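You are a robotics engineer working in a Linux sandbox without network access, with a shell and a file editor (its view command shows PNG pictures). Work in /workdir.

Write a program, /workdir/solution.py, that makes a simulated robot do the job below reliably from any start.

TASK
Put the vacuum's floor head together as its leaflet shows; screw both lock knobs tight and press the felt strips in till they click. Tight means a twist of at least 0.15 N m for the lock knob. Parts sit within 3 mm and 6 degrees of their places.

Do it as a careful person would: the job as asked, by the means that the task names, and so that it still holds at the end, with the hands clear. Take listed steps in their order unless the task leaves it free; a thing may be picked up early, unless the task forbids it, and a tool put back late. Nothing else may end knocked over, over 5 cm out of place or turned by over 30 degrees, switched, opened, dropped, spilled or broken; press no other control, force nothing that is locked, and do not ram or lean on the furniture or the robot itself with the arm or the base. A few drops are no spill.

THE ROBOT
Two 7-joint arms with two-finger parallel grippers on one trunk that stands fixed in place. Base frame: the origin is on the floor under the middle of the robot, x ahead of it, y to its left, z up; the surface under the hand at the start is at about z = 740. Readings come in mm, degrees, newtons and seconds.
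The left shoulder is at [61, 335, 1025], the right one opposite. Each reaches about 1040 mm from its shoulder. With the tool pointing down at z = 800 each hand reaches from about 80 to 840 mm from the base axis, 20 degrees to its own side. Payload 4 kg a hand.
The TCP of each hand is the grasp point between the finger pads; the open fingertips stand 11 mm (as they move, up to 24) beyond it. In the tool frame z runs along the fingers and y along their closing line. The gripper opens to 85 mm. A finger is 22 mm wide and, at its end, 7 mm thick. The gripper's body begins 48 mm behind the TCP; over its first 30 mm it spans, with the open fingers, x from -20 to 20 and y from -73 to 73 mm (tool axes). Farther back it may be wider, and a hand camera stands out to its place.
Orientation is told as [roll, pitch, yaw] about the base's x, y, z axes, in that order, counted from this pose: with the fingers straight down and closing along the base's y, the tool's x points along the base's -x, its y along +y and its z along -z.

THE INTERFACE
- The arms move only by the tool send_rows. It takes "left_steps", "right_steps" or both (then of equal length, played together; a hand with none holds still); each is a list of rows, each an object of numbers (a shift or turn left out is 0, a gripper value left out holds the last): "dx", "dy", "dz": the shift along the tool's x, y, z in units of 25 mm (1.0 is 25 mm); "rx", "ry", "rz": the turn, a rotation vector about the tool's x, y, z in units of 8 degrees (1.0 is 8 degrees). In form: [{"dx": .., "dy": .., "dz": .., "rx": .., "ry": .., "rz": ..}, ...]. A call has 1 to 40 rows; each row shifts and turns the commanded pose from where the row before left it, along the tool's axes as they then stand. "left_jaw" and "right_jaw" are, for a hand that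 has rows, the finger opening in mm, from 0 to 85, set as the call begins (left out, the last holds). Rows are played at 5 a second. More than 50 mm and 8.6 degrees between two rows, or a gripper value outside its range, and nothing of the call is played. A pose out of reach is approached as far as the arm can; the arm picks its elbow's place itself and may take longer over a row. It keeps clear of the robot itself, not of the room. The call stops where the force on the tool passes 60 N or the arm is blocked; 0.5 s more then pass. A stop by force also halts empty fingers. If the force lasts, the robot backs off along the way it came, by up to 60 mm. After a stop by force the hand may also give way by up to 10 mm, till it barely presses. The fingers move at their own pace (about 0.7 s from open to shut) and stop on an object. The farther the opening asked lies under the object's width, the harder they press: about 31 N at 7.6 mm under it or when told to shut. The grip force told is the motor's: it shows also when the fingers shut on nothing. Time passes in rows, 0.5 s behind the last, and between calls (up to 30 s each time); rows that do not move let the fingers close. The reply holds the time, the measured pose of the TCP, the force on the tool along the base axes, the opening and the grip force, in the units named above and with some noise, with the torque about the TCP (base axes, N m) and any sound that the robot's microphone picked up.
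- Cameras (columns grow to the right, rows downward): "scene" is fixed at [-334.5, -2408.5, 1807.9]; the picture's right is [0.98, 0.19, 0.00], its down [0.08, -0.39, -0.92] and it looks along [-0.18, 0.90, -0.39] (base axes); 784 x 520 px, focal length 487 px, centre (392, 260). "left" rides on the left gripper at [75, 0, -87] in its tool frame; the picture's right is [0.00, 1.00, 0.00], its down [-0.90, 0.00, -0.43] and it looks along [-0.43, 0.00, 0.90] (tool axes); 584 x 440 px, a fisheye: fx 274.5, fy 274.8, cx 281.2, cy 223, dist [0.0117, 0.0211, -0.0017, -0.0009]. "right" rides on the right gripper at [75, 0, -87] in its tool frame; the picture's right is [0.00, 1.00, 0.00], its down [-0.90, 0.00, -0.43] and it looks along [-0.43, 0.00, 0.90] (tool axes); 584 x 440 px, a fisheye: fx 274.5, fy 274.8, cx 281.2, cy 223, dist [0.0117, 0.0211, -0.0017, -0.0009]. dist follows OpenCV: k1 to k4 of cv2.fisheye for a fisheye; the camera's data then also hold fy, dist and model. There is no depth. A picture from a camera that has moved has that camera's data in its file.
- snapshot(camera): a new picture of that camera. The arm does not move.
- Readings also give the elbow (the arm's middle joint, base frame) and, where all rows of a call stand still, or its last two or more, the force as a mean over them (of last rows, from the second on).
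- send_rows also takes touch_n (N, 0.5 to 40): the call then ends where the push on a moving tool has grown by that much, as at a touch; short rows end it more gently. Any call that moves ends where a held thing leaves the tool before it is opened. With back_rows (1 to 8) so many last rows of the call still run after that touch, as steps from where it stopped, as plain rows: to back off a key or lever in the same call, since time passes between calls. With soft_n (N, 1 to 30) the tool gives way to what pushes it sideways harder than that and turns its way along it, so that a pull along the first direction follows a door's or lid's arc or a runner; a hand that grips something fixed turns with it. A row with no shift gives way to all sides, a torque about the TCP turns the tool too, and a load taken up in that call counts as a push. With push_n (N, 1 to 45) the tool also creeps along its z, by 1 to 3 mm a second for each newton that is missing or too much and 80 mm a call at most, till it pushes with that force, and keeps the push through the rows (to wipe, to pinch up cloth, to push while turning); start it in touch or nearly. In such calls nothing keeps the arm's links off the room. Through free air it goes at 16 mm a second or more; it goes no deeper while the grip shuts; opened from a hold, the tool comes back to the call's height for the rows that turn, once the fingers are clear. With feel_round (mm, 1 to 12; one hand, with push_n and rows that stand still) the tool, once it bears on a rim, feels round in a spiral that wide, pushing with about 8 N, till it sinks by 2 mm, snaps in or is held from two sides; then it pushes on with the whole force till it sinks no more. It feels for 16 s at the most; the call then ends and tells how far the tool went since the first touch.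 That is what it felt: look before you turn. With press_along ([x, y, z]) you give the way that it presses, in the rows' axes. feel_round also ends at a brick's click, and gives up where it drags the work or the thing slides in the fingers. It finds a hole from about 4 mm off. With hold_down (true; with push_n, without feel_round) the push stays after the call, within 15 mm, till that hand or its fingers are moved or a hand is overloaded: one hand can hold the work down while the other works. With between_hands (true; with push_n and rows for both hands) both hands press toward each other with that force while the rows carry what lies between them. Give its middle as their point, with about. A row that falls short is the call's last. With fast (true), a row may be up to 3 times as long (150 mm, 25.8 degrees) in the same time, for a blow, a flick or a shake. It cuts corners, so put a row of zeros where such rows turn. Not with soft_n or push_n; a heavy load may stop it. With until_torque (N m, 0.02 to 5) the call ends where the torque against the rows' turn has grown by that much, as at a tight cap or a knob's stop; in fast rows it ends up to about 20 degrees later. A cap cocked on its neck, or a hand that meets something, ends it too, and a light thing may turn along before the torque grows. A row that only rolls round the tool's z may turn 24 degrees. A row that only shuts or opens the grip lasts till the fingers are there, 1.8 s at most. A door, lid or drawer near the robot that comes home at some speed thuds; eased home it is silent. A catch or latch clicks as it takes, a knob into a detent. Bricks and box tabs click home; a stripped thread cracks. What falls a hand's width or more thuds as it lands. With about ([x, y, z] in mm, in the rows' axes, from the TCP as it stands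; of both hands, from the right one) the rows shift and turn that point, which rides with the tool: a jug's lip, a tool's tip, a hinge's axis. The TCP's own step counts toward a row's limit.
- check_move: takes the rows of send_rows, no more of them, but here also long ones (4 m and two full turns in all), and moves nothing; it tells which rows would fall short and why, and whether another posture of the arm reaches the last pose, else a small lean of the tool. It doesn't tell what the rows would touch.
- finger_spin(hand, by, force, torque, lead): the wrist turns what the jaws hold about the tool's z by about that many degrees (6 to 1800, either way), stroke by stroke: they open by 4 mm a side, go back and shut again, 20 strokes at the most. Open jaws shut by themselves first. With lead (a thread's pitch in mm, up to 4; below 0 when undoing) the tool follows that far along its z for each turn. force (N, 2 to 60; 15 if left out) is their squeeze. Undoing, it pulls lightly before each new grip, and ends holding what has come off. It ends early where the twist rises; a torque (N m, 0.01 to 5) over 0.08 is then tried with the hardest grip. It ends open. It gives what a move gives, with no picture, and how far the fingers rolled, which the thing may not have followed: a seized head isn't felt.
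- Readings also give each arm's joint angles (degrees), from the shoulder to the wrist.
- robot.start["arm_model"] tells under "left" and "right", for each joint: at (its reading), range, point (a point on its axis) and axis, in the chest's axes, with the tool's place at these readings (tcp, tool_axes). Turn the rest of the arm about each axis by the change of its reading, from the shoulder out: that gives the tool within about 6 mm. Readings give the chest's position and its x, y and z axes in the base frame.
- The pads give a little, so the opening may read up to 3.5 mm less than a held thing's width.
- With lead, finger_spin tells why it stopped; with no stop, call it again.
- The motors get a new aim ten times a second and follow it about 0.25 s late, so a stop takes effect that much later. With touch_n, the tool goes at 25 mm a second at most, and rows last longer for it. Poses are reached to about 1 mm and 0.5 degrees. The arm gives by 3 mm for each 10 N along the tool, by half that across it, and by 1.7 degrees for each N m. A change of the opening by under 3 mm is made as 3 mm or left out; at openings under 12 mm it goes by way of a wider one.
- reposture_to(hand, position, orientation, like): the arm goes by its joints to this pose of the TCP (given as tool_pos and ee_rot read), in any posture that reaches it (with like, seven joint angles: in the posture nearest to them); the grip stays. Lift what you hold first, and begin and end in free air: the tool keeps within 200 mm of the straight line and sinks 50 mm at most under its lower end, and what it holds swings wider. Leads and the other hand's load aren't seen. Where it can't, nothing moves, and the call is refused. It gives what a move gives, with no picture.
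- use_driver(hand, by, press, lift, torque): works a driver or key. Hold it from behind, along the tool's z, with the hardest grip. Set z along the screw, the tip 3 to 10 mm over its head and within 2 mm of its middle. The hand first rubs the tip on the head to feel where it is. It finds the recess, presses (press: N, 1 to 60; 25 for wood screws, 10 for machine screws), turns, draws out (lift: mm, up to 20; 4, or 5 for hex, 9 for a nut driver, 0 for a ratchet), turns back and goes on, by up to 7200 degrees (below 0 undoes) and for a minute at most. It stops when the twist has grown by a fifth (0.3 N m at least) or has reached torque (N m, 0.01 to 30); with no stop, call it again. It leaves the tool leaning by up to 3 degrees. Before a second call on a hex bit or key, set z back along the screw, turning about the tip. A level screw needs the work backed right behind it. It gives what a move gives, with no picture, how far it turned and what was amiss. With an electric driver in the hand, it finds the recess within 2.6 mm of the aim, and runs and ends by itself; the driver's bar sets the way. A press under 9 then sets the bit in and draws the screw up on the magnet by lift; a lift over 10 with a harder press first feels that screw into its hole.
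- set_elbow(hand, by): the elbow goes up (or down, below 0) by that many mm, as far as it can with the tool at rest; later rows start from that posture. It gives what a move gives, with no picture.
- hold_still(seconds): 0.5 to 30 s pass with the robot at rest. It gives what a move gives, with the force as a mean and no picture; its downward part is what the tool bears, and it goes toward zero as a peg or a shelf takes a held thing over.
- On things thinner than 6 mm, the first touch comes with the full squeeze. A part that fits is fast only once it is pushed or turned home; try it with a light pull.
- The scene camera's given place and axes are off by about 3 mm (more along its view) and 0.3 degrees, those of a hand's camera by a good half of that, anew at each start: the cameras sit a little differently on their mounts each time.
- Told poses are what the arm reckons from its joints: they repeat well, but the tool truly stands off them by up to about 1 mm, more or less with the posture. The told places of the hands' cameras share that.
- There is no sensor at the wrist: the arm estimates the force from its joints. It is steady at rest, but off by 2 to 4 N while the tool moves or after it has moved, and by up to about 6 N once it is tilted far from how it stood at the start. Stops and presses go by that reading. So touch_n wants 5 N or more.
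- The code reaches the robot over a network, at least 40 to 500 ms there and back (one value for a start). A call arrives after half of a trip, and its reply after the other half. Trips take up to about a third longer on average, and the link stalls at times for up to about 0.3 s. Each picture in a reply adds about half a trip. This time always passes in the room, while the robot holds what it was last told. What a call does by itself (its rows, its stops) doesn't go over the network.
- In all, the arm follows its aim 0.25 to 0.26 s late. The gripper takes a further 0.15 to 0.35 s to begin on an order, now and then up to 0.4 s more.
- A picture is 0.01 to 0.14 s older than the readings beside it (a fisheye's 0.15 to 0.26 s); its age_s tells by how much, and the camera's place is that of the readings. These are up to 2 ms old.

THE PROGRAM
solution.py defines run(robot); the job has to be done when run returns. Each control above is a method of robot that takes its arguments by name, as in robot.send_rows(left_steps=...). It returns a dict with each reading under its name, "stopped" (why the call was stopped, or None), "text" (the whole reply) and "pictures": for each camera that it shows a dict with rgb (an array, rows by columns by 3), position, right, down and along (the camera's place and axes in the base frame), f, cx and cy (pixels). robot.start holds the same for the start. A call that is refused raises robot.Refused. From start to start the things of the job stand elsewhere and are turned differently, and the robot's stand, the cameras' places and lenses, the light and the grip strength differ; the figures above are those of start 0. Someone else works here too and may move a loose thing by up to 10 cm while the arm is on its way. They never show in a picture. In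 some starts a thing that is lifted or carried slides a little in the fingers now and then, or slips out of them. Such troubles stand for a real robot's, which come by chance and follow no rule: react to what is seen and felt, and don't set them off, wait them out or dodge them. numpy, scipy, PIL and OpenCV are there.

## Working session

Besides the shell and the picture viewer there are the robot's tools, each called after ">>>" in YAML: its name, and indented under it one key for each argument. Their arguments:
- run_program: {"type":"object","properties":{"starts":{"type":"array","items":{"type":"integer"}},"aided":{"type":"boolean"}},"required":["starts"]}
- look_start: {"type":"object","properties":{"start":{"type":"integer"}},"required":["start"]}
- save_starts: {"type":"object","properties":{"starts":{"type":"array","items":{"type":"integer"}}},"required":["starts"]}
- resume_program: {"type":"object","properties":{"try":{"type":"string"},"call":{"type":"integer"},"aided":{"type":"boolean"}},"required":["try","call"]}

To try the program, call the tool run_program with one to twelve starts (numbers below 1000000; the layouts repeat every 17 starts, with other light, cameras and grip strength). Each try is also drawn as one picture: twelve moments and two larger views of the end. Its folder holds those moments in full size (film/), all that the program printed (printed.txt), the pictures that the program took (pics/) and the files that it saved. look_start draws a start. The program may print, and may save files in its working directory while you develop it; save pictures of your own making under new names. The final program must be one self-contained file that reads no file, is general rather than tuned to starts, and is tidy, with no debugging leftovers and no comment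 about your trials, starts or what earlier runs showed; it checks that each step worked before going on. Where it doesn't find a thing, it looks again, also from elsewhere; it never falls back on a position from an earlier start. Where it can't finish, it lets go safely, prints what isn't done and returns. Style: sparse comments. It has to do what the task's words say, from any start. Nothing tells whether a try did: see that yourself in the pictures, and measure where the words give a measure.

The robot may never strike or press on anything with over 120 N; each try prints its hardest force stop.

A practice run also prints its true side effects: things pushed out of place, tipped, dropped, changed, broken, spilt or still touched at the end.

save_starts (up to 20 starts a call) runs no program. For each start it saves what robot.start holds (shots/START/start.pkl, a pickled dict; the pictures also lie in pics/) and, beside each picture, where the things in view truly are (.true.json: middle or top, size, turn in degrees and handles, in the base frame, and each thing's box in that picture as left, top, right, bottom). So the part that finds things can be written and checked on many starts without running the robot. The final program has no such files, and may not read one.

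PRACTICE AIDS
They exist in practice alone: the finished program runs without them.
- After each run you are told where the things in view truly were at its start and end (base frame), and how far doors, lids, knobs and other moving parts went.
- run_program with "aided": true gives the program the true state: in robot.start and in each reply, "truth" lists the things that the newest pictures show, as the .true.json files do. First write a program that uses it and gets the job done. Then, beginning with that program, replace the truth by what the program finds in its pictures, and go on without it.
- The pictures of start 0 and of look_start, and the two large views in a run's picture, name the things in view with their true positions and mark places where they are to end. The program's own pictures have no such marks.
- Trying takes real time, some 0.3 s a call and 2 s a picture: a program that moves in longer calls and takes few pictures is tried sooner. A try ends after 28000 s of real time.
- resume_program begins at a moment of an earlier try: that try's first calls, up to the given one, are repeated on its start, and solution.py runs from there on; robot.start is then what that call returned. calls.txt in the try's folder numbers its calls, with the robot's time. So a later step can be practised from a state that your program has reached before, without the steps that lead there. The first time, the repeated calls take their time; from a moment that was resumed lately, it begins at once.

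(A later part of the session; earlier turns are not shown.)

```bash
cd /workdir/dev; ls; wc -l src/*.py
```

```text
both.sh
build.py
cam.py
crop.py
ds.py
e1.py
e2.py
e3.py
e4.py
e5.py
e6.py
e_log.py
eng0.py
fit_parts.py
fit_plate.py
fit_shell.py
lib0.py
mkresume.py
mont.py
mounts.pkl
ortho.py
samples.pkl
shellfit.pkl
sol.py
src
t1.py
t_cal.py
t_cal2.py
t_close.py
t_edge.py
t_gmm.py
t_lab.py
t_lab2.py
t_mot.py
t_odds.py
t_plan.py
t_sc.py
t_spots.py
t_survey.py
  102 src/10_geometry.py
  270 src/20_shapes.py
   40 src/25_colours.py
  226 src/30_view.py
  195 src/40_find.py
  179 src/50_arm.py
  106 src/60_grips.py
  496 src/70_job.py
 1614 total
```

```bash
cd /workdir/dev; cat src/10_geometry.py src/20_shapes.py
```

```text
"""Puts the vacuum's floor head together in the order of its leaflet.

The hand cameras are calibrated on the shell. Each part is then found by its colours and edges, gripped,
measured in the hand together with its seat, let down by touch and checked. Units: mm, degrees, N.
"""
import itertools
import re
from collections import namedtuple
from functools import cached_property, lru_cache

import cv2
import numpy as np
from scipy.spatial import cKDTree
from scipy.spatial.transform import Rotation

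X, Y, Z = np.eye(3)
norm = np.linalg.norm


class Trouble(Exception):
    """A step did not work out."""


# Poses, as 4 x 4 matrices

def frame(axes=np.eye(3), origin=(0, 0, 0)):
    pose = np.eye(4)
    pose[:3, :3], pose[:3, 3] = axes, origin
    return pose


def shift(x=0, y=0, z=0):
    return frame(origin=(x, y, z))


def twist(v):
    return frame(Rotation.from_rotvec(v[3:], degrees=True).as_matrix(), v[:3])


def untwist(pose):
    return np.r_[pose[:3, 3], Rotation.from_matrix(pose[:3, :3]).as_rotvec(degrees=True)]


def turn(axis, degrees):
    return twist(np.r_[0, 0, 0, np.asarray(axis) * degrees])


def inv(pose):
    return frame(pose[:3, :3].T, -pose[:3, :3].T @ pose[:3, 3])


def apply(pose, points):
    origin = pose[:3, 3] if pose.ndim == 2 else pose[:, None, :3, 3]
    return np.asarray(points) @ pose[..., :3, :3].swapaxes(-1, -2) + origin


def turned(pose, rotation):
    """The pose turned about its own origin by a rotation given in base axes."""
    return frame(rotation[:3, :3] @ pose[:3, :3], pose[:3, 3])


def unit(v):
    return v / (norm(v, axis=-1, keepdims=True) + 1e-12)


def angle(a, b):
    return np.degrees(np.arccos(np.clip(unit(a) @ unit(b), -1, 1)))


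def swing(a, b):
    """The shortest turn from direction a to direction b."""
    return turn(unit(np.cross(a, b)), angle(a, b))


def wrap(degrees):
    return (degrees + 180) % 360 - 180


def heading(v):
    return np.degrees(np.arctan2(v[1], v[0]))


def yaw_of(pose):
    return heading(pose[:3, 0])


def level(pose):
    return frame(turn(Z, yaw_of(pose))[:3, :3], pose[:3, 3])


DOWN = turn(Y, 180)


def tool_pose(position, yaw, lean=(0, 0, 0)):
    return twist(np.r_[position, lean]) @ turn(Z, yaw) @ DOWN


def yaw_and_lean(tool):
    lean = swing(-Z, tool[:3, 2])
    return yaw_of(inv(lean) @ tool @ DOWN), untwist(lean)[3:]


# Shapes, made of boxes and rods

def spread_directions(n):
    z, t = 1 - (2 * np.arange(n) + 1) / n, np.arange(n) * np.pi * (3 - 5 ** 0.5)
    return np.c_[np.sqrt(1 - z * z) * np.cos(t), np.sqrt(1 - z * z) * np.sin(t), z]


DIRECTIONS = spread_directions(120)
Solid = namedtuple('Solid', 'lo hi axis colour sharp')


def box(xs, ys, zs, colour=None, sharp=True):
    ends = np.sort(np.array([xs, ys, zs], float))
    return Solid(ends[:, 0], ends[:, 1], -1, colour, sharp)


def rod(axis, middle, radius, ends, colour=None, sharp=True):
    spans = [(c - radius, c + radius) for c in middle]
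    spans.insert(axis, ends)
    return box(*spans, colour, sharp)._replace(axis=axis)


def span(middle, half):
    return middle - half, middle + half


def fence(x, y, a, b, wall, zs, colour, sharp=True):
    return [solid for s in (-1, 1) for solid in (
        box(span(x, a + wall), (y + s * b, y + s * (b + wall)), zs, colour, sharp),
        box((x + s * a, x + s * (a + wall)), span(y, b), zs, colour, sharp))]


def forks(x, y, apart, size, slot, zs, colour):
    """Two slotted posts that carry an axle; zs are their foot, the slot's floor and their top."""
    solids = []
    for ys in (span(y - apart, size[1]), span(y + apart, size[1])):
        solids.append(box(span(x, size[0]), ys, zs[:2], colour))
        solids += [box((x + s * slot, x + s * size[0]), ys, zs[1:], colour) for s in (-1, 1)]
    return solids


class Shape:
    def __init__(self, solids, step=2.0):
        self.solids, self.step = solids, step
        lo, hi = np.array([s.lo for s in solids]), np.array([s.hi for s in solids])
        self.middles, self.halves = (lo + hi) / 2, (hi - lo) / 2
        axes = np.array([s.axis for s in solids])
        self.rods = axes >= 0
        self.across = (np.arange(3) != axes[:, None]) & self.rods[:, None]
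        self.lo, self.hi = lo.min(0), hi.max(0)
        self.middle, self.radius = (self.lo + self.hi) / 2, norm(self.hi - self.lo) / 2
        self.corners = (self.middles[:, None] + self.halves[:, None] * list(itertools.product((-1, 1), repeat=3))).reshape(-1, 3)
        self.edge_points, self.edge_ways = self._creases()
        self.skin, self.normals, self.areas, self.colours = self._skin()
        self.surface = np.vstack([self.skin, self.edge_points])

    def distance(self, points):
        offset = np.abs(points[:, None] - self.middles)
        q = offset - self.halves
        if self.rods.any():
            radial = norm(offset * self.across, axis=2) - (self.halves * self.across).max(1)
            q = np.where(self.across, radial[..., None], q)
        outer = np.maximum(q, 0) ** 2 * np.where(self.across, 0.5, 1)
        return (np.sqrt(outer.sum(2)) + np.minimum(q.max(2), 0)).min(1)

    def hides(self, eye, points):
        """Which of the points lie behind the shape, seen from the eye."""
        halves = np.maximum(self.halves - 0.05, 0.01)
        o = (eye - self.middles) / halves
        d = (points - eye)[:, None] / halves
        d = np.where(np.abs(d) < 1e-9, 1e-9, d)
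        near, far = ((-np.sign(d) - o) / d).max(2), ((np.sign(d) - o) / d).min(2)
        r = self.rods
        if r.any():
            dr, origin = d[:, r] * self.across[r], o[r] * self.across[r]
            a, b = (dr * dr).sum(2), (dr * origin).sum(2)
            square = b * b - a * ((origin * origin).sum(1) - 1)
            root = np.sqrt(np.maximum(square, 0))
            near[:, r] = np.maximum(near[:, r], (-b - root) / a)
            far[:, r] = np.where(square > 0, np.minimum(far[:, r], (root - b) / a), -1)
        return ((near < far) & (far > 0) & (near < 0.999)).any(1)

    def edges(self, eye):
        """Points and directions of the creases and outlines that the eye sees."""
        points, ways = [self.edge_points], [self.edge_ways]
        for solid, middle, half in zip(self.solids, self.middles, self.halves):
            if solid.axis < 0 or not solid.sharp:
                continue
            along, radius = np.eye(3)[solid.axis], half[solid.axis - 1]
            sight = (eye - middle) * (1 - along)
            cos = radius / max(norm(sight), 1e-6)
            if cos < 0.9:
                line = middle + self._ticks(half[solid.axis])[:, None] * along
                for s in (-1, 1):
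                    out = cos * unit(sight) + s * np.sqrt(1 - cos * cos) * np.cross(along, unit(sight))
                    points.append(line + radius * out)
                    ways.append(np.tile(along, (len(line), 1)))
        points, ways = np.vstack(points), np.vstack(ways)
        seen = ~self.hides(eye, points)
        return points[seen], ways[seen]

    def _pick(self, total):
        return np.random.default_rng(0).permutation(total)[:900 if self.radius > 100 else 260]

    def _seen(self, points):
        return np.array([~self.hides(self.middle + 2000 * way, points) for way in DIRECTIONS])

    @cached_property
    def skin_sample(self):
        """Some skin points with normal, area and colour, and from which of the DIRECTIONS each one is seen."""
        pick = self._pick(len(self.skin))
        points, normals = self.skin[pick], self.normals[pick]
        seen = self._seen(points + 0.5 * normals) | (DIRECTIONS @ normals.T < 0.15)
        return points, normals, self.areas[pick] * len(self.skin) / len(pick), self.colours[pick], seen

    @cached_property
    def edge_sample(self):
        pick = self._pick(len(self.edge_points))
        length = self.step * len(self.edge_points) / len(pick)
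        return self.edge_points[pick], self.edge_ways[pick], length * self._seen(self.edge_points[pick])

    def _ticks(self, half, step=None):
        n = max(1, round(2 * half / (step or self.step)))
        return ((np.arange(n) + 0.5) / n * 2 - 1) * half

    def _ring(self, axis, radius, step):
        t = np.linspace(0, 2 * np.pi, max(8, int(2 * np.pi * radius / step)), endpoint=False)[:, None]
        return np.cos(t) * np.eye(3)[axis - 2] + np.sin(t) * np.eye(3)[axis - 1]

    def _creases(self):
        points, ways, sides = [np.empty((0, 3))], [np.empty((0, 3))], [np.empty((0, 3))]
        for solid, middle, half in zip(self.solids, self.middles, self.halves):
            if solid.sharp and solid.axis < 0:
                for k, p, q in itertools.product(range(3), (-1, 1), (-1, 1)):
                    a, b, c = np.eye(3)[[k, k - 2, k - 1]]
                    points.append(middle + (p * b + q * c) * half + self._ticks(half[k])[:, None] * a)
                    ways.append(np.tile(a, (len(points[-1]), 1)))
                    sides.append(np.tile(b, (len(points[-1]), 1)))
            elif solid.sharp:
                a, radius = np.eye(3)[solid.axis], half[solid.axis - 1]
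                ring = self._ring(solid.axis, radius, self.step)
                for end in (-1, 1):
                    points.append(middle + end * a * half + radius * ring)
                    ways.append(np.cross(a, ring))
                    sides.append(ring)
        points, ways, sides = np.vstack(points), np.vstack(ways), np.vstack(sides)
        filled = sum(self.distance(points + 0.15 * (p * sides + q * np.cross(ways, sides))) < 0
                     for p in (-1, 1) for q in (-1, 1))
        return points[filled % 2 == 1], ways[filled % 2 == 1]

    def _skin(self):
        step = 1.5 * self.step
        points, normals, areas, colours = [], [], [], []

        def add(p, n, area, colour):
            points.append(p)
            normals.append(np.broadcast_to(n, p.shape))
            areas.extend([area] * len(p))
            colours.extend([colour or ''] * len(p))

        for solid, middle, half in zip(self.solids, self.middles, self.halves):
            for k in range(3) if solid.axis < 0 else [solid.axis]:
                a, b, c = np.eye(3)[[k, k - 2, k - 1]]
                u, v = np.meshgrid(self._ticks(half[k - 2], step), self._ticks(half[k - 1], step))
                face = u.reshape(-1, 1) * b + v.reshape(-1, 1) * c
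                area = 4 * half[k - 2] * half[k - 1] / len(face)
                if solid.axis >= 0:
                    radius = half[k - 1]
                    face = face[norm(face, axis=1) < radius]
                    ring, ticks = self._ring(k, radius, step), self._ticks(half[k], step)
                    for t in ticks:
                        add(middle + t * a + radius * ring, ring,
                            4 * np.pi * radius * half[k] / len(ring) / len(ticks), solid.colour)
                for end in (-1, 1):
                    add(middle + end * a * half + face, end * a, area, solid.colour)
        points, normals = np.vstack(points), np.vstack(normals)
        outer = self.distance(points + 0.2 * normals) > 0
        return points[outer], normals[outer], np.array(areas)[outer], np.array(colours)[outer]


Body = namedtuple('Body', 'shape pose')


def tip_depth(gap):
    """How far the fingertips stand beyond the TCP; they swing forward as they shut."""
    return np.sqrt(57.15 ** 2 - (min(gap, 85) / 2 - 5.35) ** 2) - 32.4


@lru_cache(maxsize=None)
def gripper(gap):
    h, tip = gap / 2, tip_depth(gap)
    solids = [box((-20, 20), (-40, 40), (-78, -50)), box((-40, 40), (-45, 45), (-200, -78)),
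              box((40, 100), (-25, 25), (-135, -85))]
    for s in (-1, 1):
        solids += [box((-11, 11), (s * h, s * (h + 7.2)), (tip - 38, tip)),
                   box((-7.5, 7.5), (s * (h + 7.2), s * (h + 12.8)), (tip - 38, tip - 5.5)),
                   box((-16, 16), (s * (h + 1), s * (h + 20)), (tip - 44, tip - 38)),
                   box((-18, 18), (s * h, s * (h + 32)), (tip - 56, tip - 44)),
                   box((-19.5, 19.5), (s * min(h, 20), s * max(h + 32, h / 2 + 50)), (tip - 75, tip - 56)),
                   box((-19.5, 19.5), (s * 10, s * 73), (-95, tip - 75))]
    return Shape([solid._replace(sharp=False) for solid in solids], step=12)


def shell_shape():
    """Origin under the middle of the box, x toward the neck, z up."""
    c = 'purple'
    solids = fence(0, 0, 61.1, 122.2, 2.85, (0.8, 39.7), c) + [box((-61.1, 61.1), (-122.2, 122.2), (0.8, 4), c)]
    solids += fence(33, 0, 24.5, 19.5, 3, (4, 9), c, False) + fence(25, -62, 13.4, 20.4, 2.5, (4, 21.5), c, False)
    solids += [box((11.6, 38.4), (-82.4, -41.6), (4, 16.5), c, False),
               box((63.95, 117.5), (-21.8, 21.8), (0.8, 39.2), c), box((63.95, 117.5), (-51.8, 51.8), (0.8, 4), c),
               rod(0, (0, 21), 16, (117.5, 146), 'grey', False)]
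    solids += forks(6.6, -94, 5.24, (5.85, 1.8), 2.9, (4, 24.3, 29.7), c)
    for s in (-1, 1):
        solids += fence(-18, s * 110, 11.45, 6.45, 2.3, (4, 15.6), c)
        solids += forks(-50, s * 70, 12.6, (5.8, 2.05), 2.65, (4, 34.6, 39.6), c)
        solids += forks(90, s * 38, 9.85, (6.7, 2.15), 3.5, (4, 31.7, 35.4), c)
        solids += [rod(2, (48, s * 100), 7.1, (4, 40), c), rod(2, (48, s * 100), 3.05, (40, 52.8), 'grey')]
    return Shape(solids, step=4)


def plate_shape():
    c, zs = 'grey', (0, 3)
    solids = [box(xs, ys, zs, c) for xs, ys in (
        ((-1.1, 64), (-125.2, 125.2)), ((-39.25, -35), (-125.2, 125.2)), ((-64, -61.1), (-125.2, 125.2)),
        ((-61.1, -39.25), (-58.65, 58.65)), ((64, 118), (-29.75, 29.75)))]
    solids.append(box((13.2, 20.6), (-13.7, 13.7), (3, 12), c))
    for s in (-1, 1):
        solids += [box(xs, (s * ys[0], s * ys[1]), zs, c) for xs, ys in (
            ((-35, -1.1), (86.7, 125.2)), ((-61.1, -39.25), (81.5, 125.2)), ((64, 118), (46.5, 52.1)),
            ((114.9, 118), (29.75, 46.5)), ((64, 65.3), (29.75, 46.5)))]
        solids += fence(17, s * 58, 6.3, 30.3, 2, (3, 5), c, False) + [rod(2, (48, s * 100), 3, (3, 3.2), 'black')]
    return Shape(solids, step=4)


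SHELL, PLATE = shell_shape(), plate_shape()
CLOSED_SHELL = Shape(SHELL.solids + [s._replace(lo=s.lo + 40 * Z, hi=s.hi + 40 * Z) for s in PLATE.solids], step=4)
THROAT = Shape([box((-23.9, 23.9), (s * 16.2, s * 18.9), (0, 34.8), 'teal') for s in (-1, 1)] + [
    box((-23.9, 23.9), (-16.2, 16.2), (0, 3), 'teal'), box((0, 23.9), (-16.2, 16.2), (32.3, 34.8), 'teal'),
    box((21, 22), (-16.2, 16.2), (3, 32.3), 'teal', False)])
MOTOR = Shape([box((-12.4, 12.4), (-19.6, 16.7), (0.7, 19.3), 'steel'),
               box((-12.6, 12.6), (16.7, 19.6), (0.4, 19.6), 'black'),
               rod(1, (0, 10), 1.2, (-29.2, -19.6), 'steel', False), rod(1, (0, 10), 5.2, (-35.2, -29.2), 'brass')])
BLOCK = Shape([box((-11, 11), (-6, 6), (0, 19.6), 'white')] + [
    box((s * 3.5, s * 11), (-6, 6), (19.6, 34.9), 'white') for s in (-1, 1)], step=1.5)
IDLER = Shape([rod(1, (0, 0), 11.4, (-2.85, 2.85), 'orange'), rod(1, (0, 0), 2, (-7.3, 7.3), 'steel', False)], step=1.2)
ROLLER = Shape([rod(1, (0, 0), 9.7, (-9.85, 9.85), 'yellow'), rod(1, (0, 0), 2, (-14.8, 14.8), 'steel', False)],
               step=1.5)
WHEEL = Shape([rod(1, (0, 0), 23.7, (-6.6, 6.6), 'black'), rod(1, (0, 0), 15.2, (-6.85, 6.85), 'grey'),
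               rod(1, (0, 0), 2.9, (-12.2, 12.2), 'steel', False)])
BRUSH = Shape([rod(1, (0, 0), 13.7, (-84.3, 96.3), 'brush'), rod(1, (0, 0), 2.9, (-117, 117), 'steel'),
               rod(1, (0, 0), 11, (-97.3, -91), 'white'), rod(1, (0, 0), 5.75, (-91, 103.3), 'white')], step=2.5)
KNOB = Shape([rod(2, (0, 0), 12.55, (0.2, 11.6), 'blue'), rod(2, (0, 0), 3, (0, 11.8), 'black')], step=1.5)
FELT = Shape([box((-5.75, 5.75), (-29.7, 29.7), (6.3, 9.3), 'red'), box((-5.8, 5.8), (-29.8, 29.8), (0, 6.3), 'dark')])


def board_shape():
    """The board with its mat and cradles, in the frame of the shell as it first lies."""
    c = 'wood'
    solids = [box((-160, 175), (-410, 410), (-11, -2), c), box((-71, 126), (-131, 131), (-2, 0), 'mat')]
    solids += forks(118, -278, 108, (8, 4), 3.5, (-2, 19, 25), c) + forks(-117, -330, 5.4, (6, 2), 2.6, (-2, 16, 21), c)
    for y in (-195, -260):
        solids += forks(-117, y, 12.6, (6, 2), 2.6, (-2, 16, 21), c) + forks(-37, y, 10, (7, 2.2), 3.5, (-2, 22, 28), c)
    return Shape(solids, step=8)


BOARD = board_shape()
TABLE = Shape([box((-200, 500), (-600, 600), (-40, -11), 'green', False)], step=200)
LEAFLET = Shape([box((185 + 20 * k, 420), (-280, 280), (-11, 4 + 15 * k), sharp=False) for k in range(10)], step=100)
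```

```bash
cd /workdir/dev; cat src/25_colours.py | cut -c1-220; cat src/30_view.py
```

```text
# Colours as Gaussian mixtures over tints less the board's tint: weight, mean and whitening matrix

COLOURS = {
    'wood': [(0.85, 0.00, -0.01, -0.06, 37.4, 11.8, 22.8, 0.6, -1.8, 3.4),
             (0.12, 0.03, -0.07, -0.45, 30.1, 11.3, 10.4, 0.9, -2.3, 2.1),
             (0.028, 0.08, -0.07, -1.10, 20.8, 1.0, 12.4, -0.1, -0.5, 2.5)],
    'green': [(0.74, -0.42, 0.12, -0.36, 22.0, -4.0, 30.5, -1.1, -1.4, 4.0),
              (0.26, -0.47, 0.10, -0.70, 14.5, -9.4, 19.3, -1.0, -2.1, 2.4)],
    'mat': [(1, -0.20, 0.31, -1.05, 32.1, 4.0, 30.8, -0.6, 0.6, 3.1)],
    'grey': [(0.72, -0.16, 0.29, -0.32, 33.6, 12.6, 24.8, 0.5, -1.0, 3.0),
             (0.28, -0.03, 0.13, -0.71, 20.6, 6.9, 4.9, -0.4, -0.8, 2.7)],
    'purple': [(0.71, 0.28, 1.02, -0.60, 24.4, -13.9, 4.8, -0.4, 1.9, 2.3),
               (0.29, 0.32, 1.08, -1.17, 14.3, -5.7, 4.4, -1.3, 0.8, 2.0)],
    'teal': [(0.61, -1.01, 0.27, -0.84, 3.1, 1.0, 29.8, -0.7, -0.3, 1.5),
             (0.39, -0.79, 0.14, -0.89, 4.5, 15.5, 13.3, -1.1, -1.4, 2.8)],
    'steel': [(0.64, -0.15, 0.28, -0.11, 38.2, 13.2, 30.5, 0.2, -0.2, 2.5),
              (0.36, 0.00, 0.00, -0.58, 23.2, 8.0, 8.1, 0.3, -0.9, 3.1)],
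    'black': [(0.77, -0.06, 0.21, -1.60, 19.2, 10.7, 8.9, 0.2, -0.4, 2.1),
              (0.23, 0.18, 0.00, -1.42, 7.1, 0.5, 5.6, 0.3, 0.1, 1.7)],
    'brass': [(1, 0.14, -0.92, -0.32, 15.2, 2.4, 2.1, 1.9, -0.7, 2.8)],
    'white': [(0.85, -0.12, 0.21, 0.00, 33.3, 15.4, 23.7, 0.3, -2.1, 2.7),
              (0.15, -0.03, 0.10, -0.77, 19.0, 8.3, 15.6, -0.4, 0.4, 2.0)],
    'orange': [(0.56, 0.47, -0.66, -0.13, 19.7, 5.1, 4.5, 2.5, -1.1, 3.2),
               (0.44, 0.26, -0.27, -0.58, 10.0, 7.9, 4.4, 0.2, -1.0, 2.8)],
    'yellow': [(0.74, 0.04, -1.09, 0.05, 31.6, 2.1, 3.6, 2.1, -1.3, 4.0),
               (0.26, 0.09, -0.55, -0.47, 22.2, 2.1, 2.2, 2.0, -0.5, 3.2)],
    'blue': [(0.83, -0.63, 0.80, -0.02, 11.3, 20.2, 11.0, 0.0, 1.4, 3.9),
             (0.17, -0.27, 0.61, -0.89, 14.3, 10.0, 4.7, 1.3, 0.0, 2.4)],
    'red': [(0.88, 1.00, 0.23, -0.15, 4.7, 4.2, 21.8, 1.4, 0.1, 3.5),
            (0.12, 0.44, 0.17, -0.94, 4.3, 2.5, 8.2, 0.1, -0.7, 1.6)],
    'brush': [(0.62, -0.11, 0.27, -1.21, 26.9, 1.6, 27.7, 0.3, 0.6, 1.6),
              (0.22, 0.66, 0.23, -0.68, 3.9, 13.2, 21.8, -0.9, 1.0, 2.0),
              (0.16, -0.01, 0.20, -1.70, 9.6, 2.9, 11.1, -0.7, -0.6, 2.9)],
    'dark': [(0.6, -0.11, 0.27, -1.15, 22.0, 1.6, 20.0, 0.3, 0.6, 2.2),
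             (0.4, -0.06, 0.21, -1.60, 19.2, 10.7, 8.9, 0.2, -0.4, 2.1)],
}
ALIKE = [('white', 'steel', 'grey'), ('grey', 'mat', 'dark'), ('brass', 'yellow'), ('brass', 'orange'), ('black', 'mat', 'dark'),
         ('brush', 'black', 'mat'), ('brush', 'red'), ('brush', 'white', 'steel', 'grey')]


# Pictures

def tints(rgb):
    """Per pixel: red over green, blue over green and brightness, as logarithms."""
    v = np.log(cv2.GaussianBlur(rgb.astype(np.float32), (0, 0), 0.7) + 6)
    return np.dstack([v[..., 0] - v[..., 1], v[..., 2] - v[..., 1], v.max(2)])


def wood_tint(rgb):
    """The board's tint in a picture: it tells the camera's colour cast and exposure."""
    v = tints(rgb)[::3, ::3].reshape(-1, 3)
    v = v[v[:, 2] > 4.3]
    tint = np.array([0.19, -0.33, 5.1])
    for reach in (0.14, 0.1, 0.07, 0.07):
        near = v[norm(v[:, :2] - tint[:2], axis=1) < reach]
        if len(near) > 100:
            tint = np.median(near, axis=0)
    return tint


def likelihood(v, mixture):
    total = np.float32(1e-5)
    for weight, *values in mixture:
        whiten = np.zeros((3, 3), np.float32)
        whiten[np.tril_indices(3)] = values[3:]
        w = cv2.transform(v, np.c_[whiten.T, -whiten.T @ values[:3]])
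        total = total + weight * np.prod(np.diag(whiten)) * np.exp(cv2.transform(w * w, np.full((1, 3), -0.5)))
    return total


def lookup(image, uv):
    uv = uv.astype(np.float32)
    return cv2.remap(image, uv[..., 0], uv[..., 1], cv2.INTER_LINEAR, borderMode=cv2.BORDER_REPLICATE)


def camera_pose(picture):
    axes = np.stack([picture['right'], picture['down'], picture['along']], 1)
    return frame(Rotation.from_matrix(axes).as_matrix(), picture['position'])


class View:
    """A hand camera's picture, with the poses of camera and tool."""

    def __init__(self, picture, told, tool, gap, mount, wood):
        self.rgb, self.told, self.tool, self.gap, self.wood = picture['rgb'], told, tool, gap, wood
        self.set_mount(mount)
        self.focal = np.float32([picture['f'], picture['fy']])
        self.centre = np.float32([picture['cx'], picture['cy']]) - 0.5
        self.dist = np.float32(picture['dist'])
        self.shades = (self.rgb.astype(np.float32) / 128 + 0.03) ** 0.65 * 160
        self.open = self._unobstructed()
        self._odds = {}

    def set_mount(self, mount):
        self.pose = self.told @ mount
        self.eye = self.pose[:3, 3]

    def _stretch(self, theta):
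        t, k = theta * theta, self.dist
        return 1 + t * (k[0] + t * (k[1] + t * (k[2] + t * k[3])))

    def project(self, points):
        p = np.float32(np.asarray(points) - self.eye) @ np.float32(self.pose[:3, :3])
        r = np.hypot(p[..., 0], p[..., 1]) + 1e-9
        theta = np.minimum(np.arctan2(r, p[..., 2]), 1.5)
        return self.centre + self.focal * p[..., :2] * (theta * self._stretch(theta) / r)[..., None]

    def rays(self, uv):
        q = (np.asarray(uv) - self.centre) / self.focal
        r = norm(q, axis=-1, keepdims=True) + 1e-9
        theta = r
        for _ in range(5):
            theta = r / self._stretch(theta)
        return np.concatenate([q / r * np.sin(theta), np.cos(theta)], -1) @ self.pose[:3, :3].T

    @cached_property
    def coarse_rays(self):
        """The rays of every second pixel, in the camera's axes."""
        return self.rays(np.dstack(np.meshgrid(*(np.arange(0, n, 2) for n in self.open.shape[::-1])))) @ self.pose[:3, :3]

    def at_height(self, uv, z):
        rays = self.rays(uv)
        return self.eye + rays * (z - self.eye[2]) / np.minimum(rays[..., 2:], -0.05)

    def _unobstructed(self):
        mask = np.zeros(self.rgb.shape[:2], np.uint8)
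        cv2.circle(mask, tuple(int(c) for c in self.centre), 288, 1, -1)
        mask[:4], mask[-4:], mask[:, :4], mask[:, -4:] = 0, 0, 0, 0
        hand = gripper(round(self.gap))
        corners = np.array(list(itertools.product((-1, 0, 1), repeat=3)))
        for middle, half in zip(hand.middles[3:], hand.halves[3:]):
            uv = self.project(apply(self.tool, middle + corners * (half + 0.4)))
            cv2.fillConvexPoly(mask, cv2.convexHull(np.round(uv).astype(np.int32)), 0)
        mask[int(self.project(apply(self.tool, (0, 0, -42)))[1]):] = 0
        return mask

    def pixels(self, uv):
        height, width = self.open.shape
        return (np.clip(uv[..., 1] + 0.5, 0, height - 1).astype(int),
                np.clip(uv[..., 0] + 0.5, 0, width - 1).astype(int))

    def shows(self, points):
        return self.open[self.pixels(self.project(points))] > 0

    def hidden(self, points, bodies):
        out = np.zeros(len(points), bool)
        for shape, pose in bodies:
            back = inv(pose)
            eye, local = apply(back, self.eye), apply(back, points)
            near = norm(np.cross(unit(local - eye), shape.middle - eye), axis=1) < shape.radius
            if near.any():
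                out[near] |= shape.hides(eye, local[near])
        return out

    def edges(self, body, others=()):
        """The body's visible edge points: place, pixel, normal in the picture and px per mm across the edge."""
        points, ways = body.shape.edges(apply(inv(body.pose), self.eye))
        points, ways = apply(body.pose, points), ways @ body.pose[:3, :3].T
        across = np.cross(unit(points - self.eye), ways)
        keep = (norm(across, axis=1) > 0.2) & self.shows(points) & ~self.hidden(points, others)
        points, ways, across = points[keep], ways[keep], across[keep]
        uv = self.project(points)
        normals = unit(self.project(points + 0.1 * ways) - uv)[:, ::-1] * (1, -1)
        gain = ((self.project(points + 0.1 * unit(across)) - uv) * normals).sum(1) * 10
        return points, uv, normals, unit(across) * gain[:, None], norm(across, axis=1)

    def edge_offsets(self, uv, normals, spread):
        """Distance to the likeliest edge in the picture along each normal, and how clear that edge is."""
        reach = max(2.0, 2.5 * spread)
        steps = np.arange(-reach - 1, reach + 1.01, 0.5)
        line = uv[:, None] + steps[:, None] * normals[:, None]
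        beside = normals[:, None, ::-1] * (1.5, -1.5)
        profile = sum(lookup(self.shades, line + k * beside) for k in (-1, 0, 1)) / 3
        slope = norm(profile[:, 2:] - profile[:, :-2], axis=2)
        inner, steps = slope[:, 1:-1], steps[2:-2]
        peaks = (inner >= slope[:, 2:]) & (inner > slope[:, :-2])
        merit = peaks * np.minimum(inner, 25) * np.exp(-0.5 * (steps / spread / 1.5) ** 2)
        rows, best = np.arange(len(uv)), merit.argmax(1)
        a, b, c = (slope[rows, best + k] for k in range(3))
        clear = (merit.max(1) > 0) * np.clip((b - 3) / 10, 0, 1)
        return np.where(clear > 0, steps[best] + 0.25 * (a - c) / np.minimum(a - 2 * b + c, -1e-6), 0), clear

    @cached_property
    def grain(self):
        """Per pixel, the edges nearby as a complex number: their clearness, at twice their angle."""
        smooth = cv2.GaussianBlur(self.shades, (0, 0), 0.8)
        way = cv2.Sobel(smooth, -1, 0, 1, scale=1 / 8) - 1j * cv2.Sobel(smooth, -1, 1, 0, scale=1 / 8)
        way = (way * way).sum(2).astype(np.complex64)
        size = np.sqrt(np.abs(way)) + 1e-3
        way *= np.clip((size - 1) / 4, 0, 1) / size / cv2.dilate(size, np.ones((3, 3))) * self.open
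        return cv2.GaussianBlur(way.real, (0, 0), 1) + 1j * cv2.GaussianBlur(way.imag, (0, 0), 1)

    def odds(self, name):
        """Per pixel, from -1 to 1: is it this colour rather than another?"""
        if not self._odds:
            v = (tints(self.rgb) - self.wood).astype(np.float32)
            fits = {colour: likelihood(v, mixture) for colour, mixture in COLOURS.items()}
            for colour, own in fits.items():
                alike = {c for group in ALIKE if colour in group for c in group} | {colour}
                rival = np.max([f for c, f in fits.items() if c not in alike | {'brush', 'dark'}], axis=0)
                self._odds[colour] = (np.tanh(np.log(own / (rival + 0.01)) / 3) * self.open * 127).astype(np.int8)
        return self._odds[name] / np.float32(127)


def edge_terms(view, body, others, spread):
    """What a picture says about a body: points, px per mm, misses in px, weights and the share borne out."""
    points, uv, normals, gain, length = view.edges(body, others)
    if len(points) < 4:
        return points, gain, length * 0, length * 0, np.array([0, 1e-6])
    offsets, clear = view.edge_offsets(uv, normals, spread)
    weights = length * clear / (1 + (offsets / spread / 0.7) ** 2) * min(0.7, 150 / len(points)) / spread ** 2
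    return points, gain, offsets, weights, np.array([length @ (clear * np.exp(-0.8 * offsets ** 2)), length.sum()])


def levers(points, gain, about):
    """Pixels per mm and per degree of a motion in the frame `about`."""
    axes = about[:3, :3]
    return np.c_[gain @ axes, np.cross(points - about[:3, 3], gain) @ axes * np.pi / 180]


def fit(body, views, others=(), slack=(5, 5, 5, 10, 10, 10), spreads=(3, 2, 1.4, 1, 0.8), about=None, start=None):
    """Moves the body until its edges lie on the pictures' edges.

    slack says how far it may be from the given pose, in the frame `about`. Returns the pose and the share of
    its edges that the pictures bear out.
    """
    shape, given = body
    about = given @ shift(*shape.middle) if about is None else about
    prior = 1 / np.square(slack, dtype=float)
    v = np.zeros(6) if start is None else untwist(inv(about) @ start @ inv(given) @ about)
    pose, borne = about @ twist(v) @ inv(about) @ given, np.ones(2)
    for spread in spreads:
        matrix, vector, borne = np.diag(prior), -prior * v, np.zeros(2)
        for view in views:
            points, gain, offsets, weights, share = edge_terms(view, Body(shape, pose), others, spread)
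            rows = levers(points, gain, about @ shift(*v[:3]))
            matrix += rows.T @ (rows * weights[:, None])
            vector += rows.T @ (weights * offsets)
            borne += share
        step = np.linalg.solve(matrix, vector)
        v = np.r_[v[:3] + step[:3], untwist(turn(step[3:], 1) @ turn(v[3:], 1))[3:]]
        pose = about @ twist(v) @ inv(about) @ given
    return pose, borne[0] / borne[1]


def calibrate(views, shell):
    """Finds the shell's pose together with how the camera truly sits on the hand."""
    slack = np.r_[20, 20, 5, 0.15, 0.15, 10, 2, 2, 2, 0.2, 0.2, 0.2, np.tile(np.repeat([0.25, 0.05], 3), len(views))]
    prior, v = 1 / slack ** 2, np.zeros(len(slack))
    for spread in (5, 4, 4, 3, 3, 2.5, 2.5, 2, 2, 1.5, 1.5, 1.2, 1, 0.8, 0.8):
        matrix, vector, borne = np.diag(prior), -prior * v, np.zeros(2)
        pose = shell @ twist(v[:6])
        for k, view in enumerate(views):
            own = slice(12 + 6 * k, 18 + 6 * k)
            view.set_mount(twist(v[6:12] + v[own]))
            points, gain, offsets, weights, share = edge_terms(view, Body(SHELL, pose), (), spread)
            rows = np.zeros((len(points), len(v)))
            rows[:, :6] = levers(points, gain, pose)
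            rows[:, 6:12] = rows[:, own] = -levers(points, gain, view.pose)
            matrix += rows.T @ (rows * weights[:, None])
            vector += rows.T @ (weights * offsets)
            borne += share
        v += np.linalg.solve(matrix, vector)
    return shell @ twist(v[:6]), twist(v[6:12]), borne[0] / borne[1]
```

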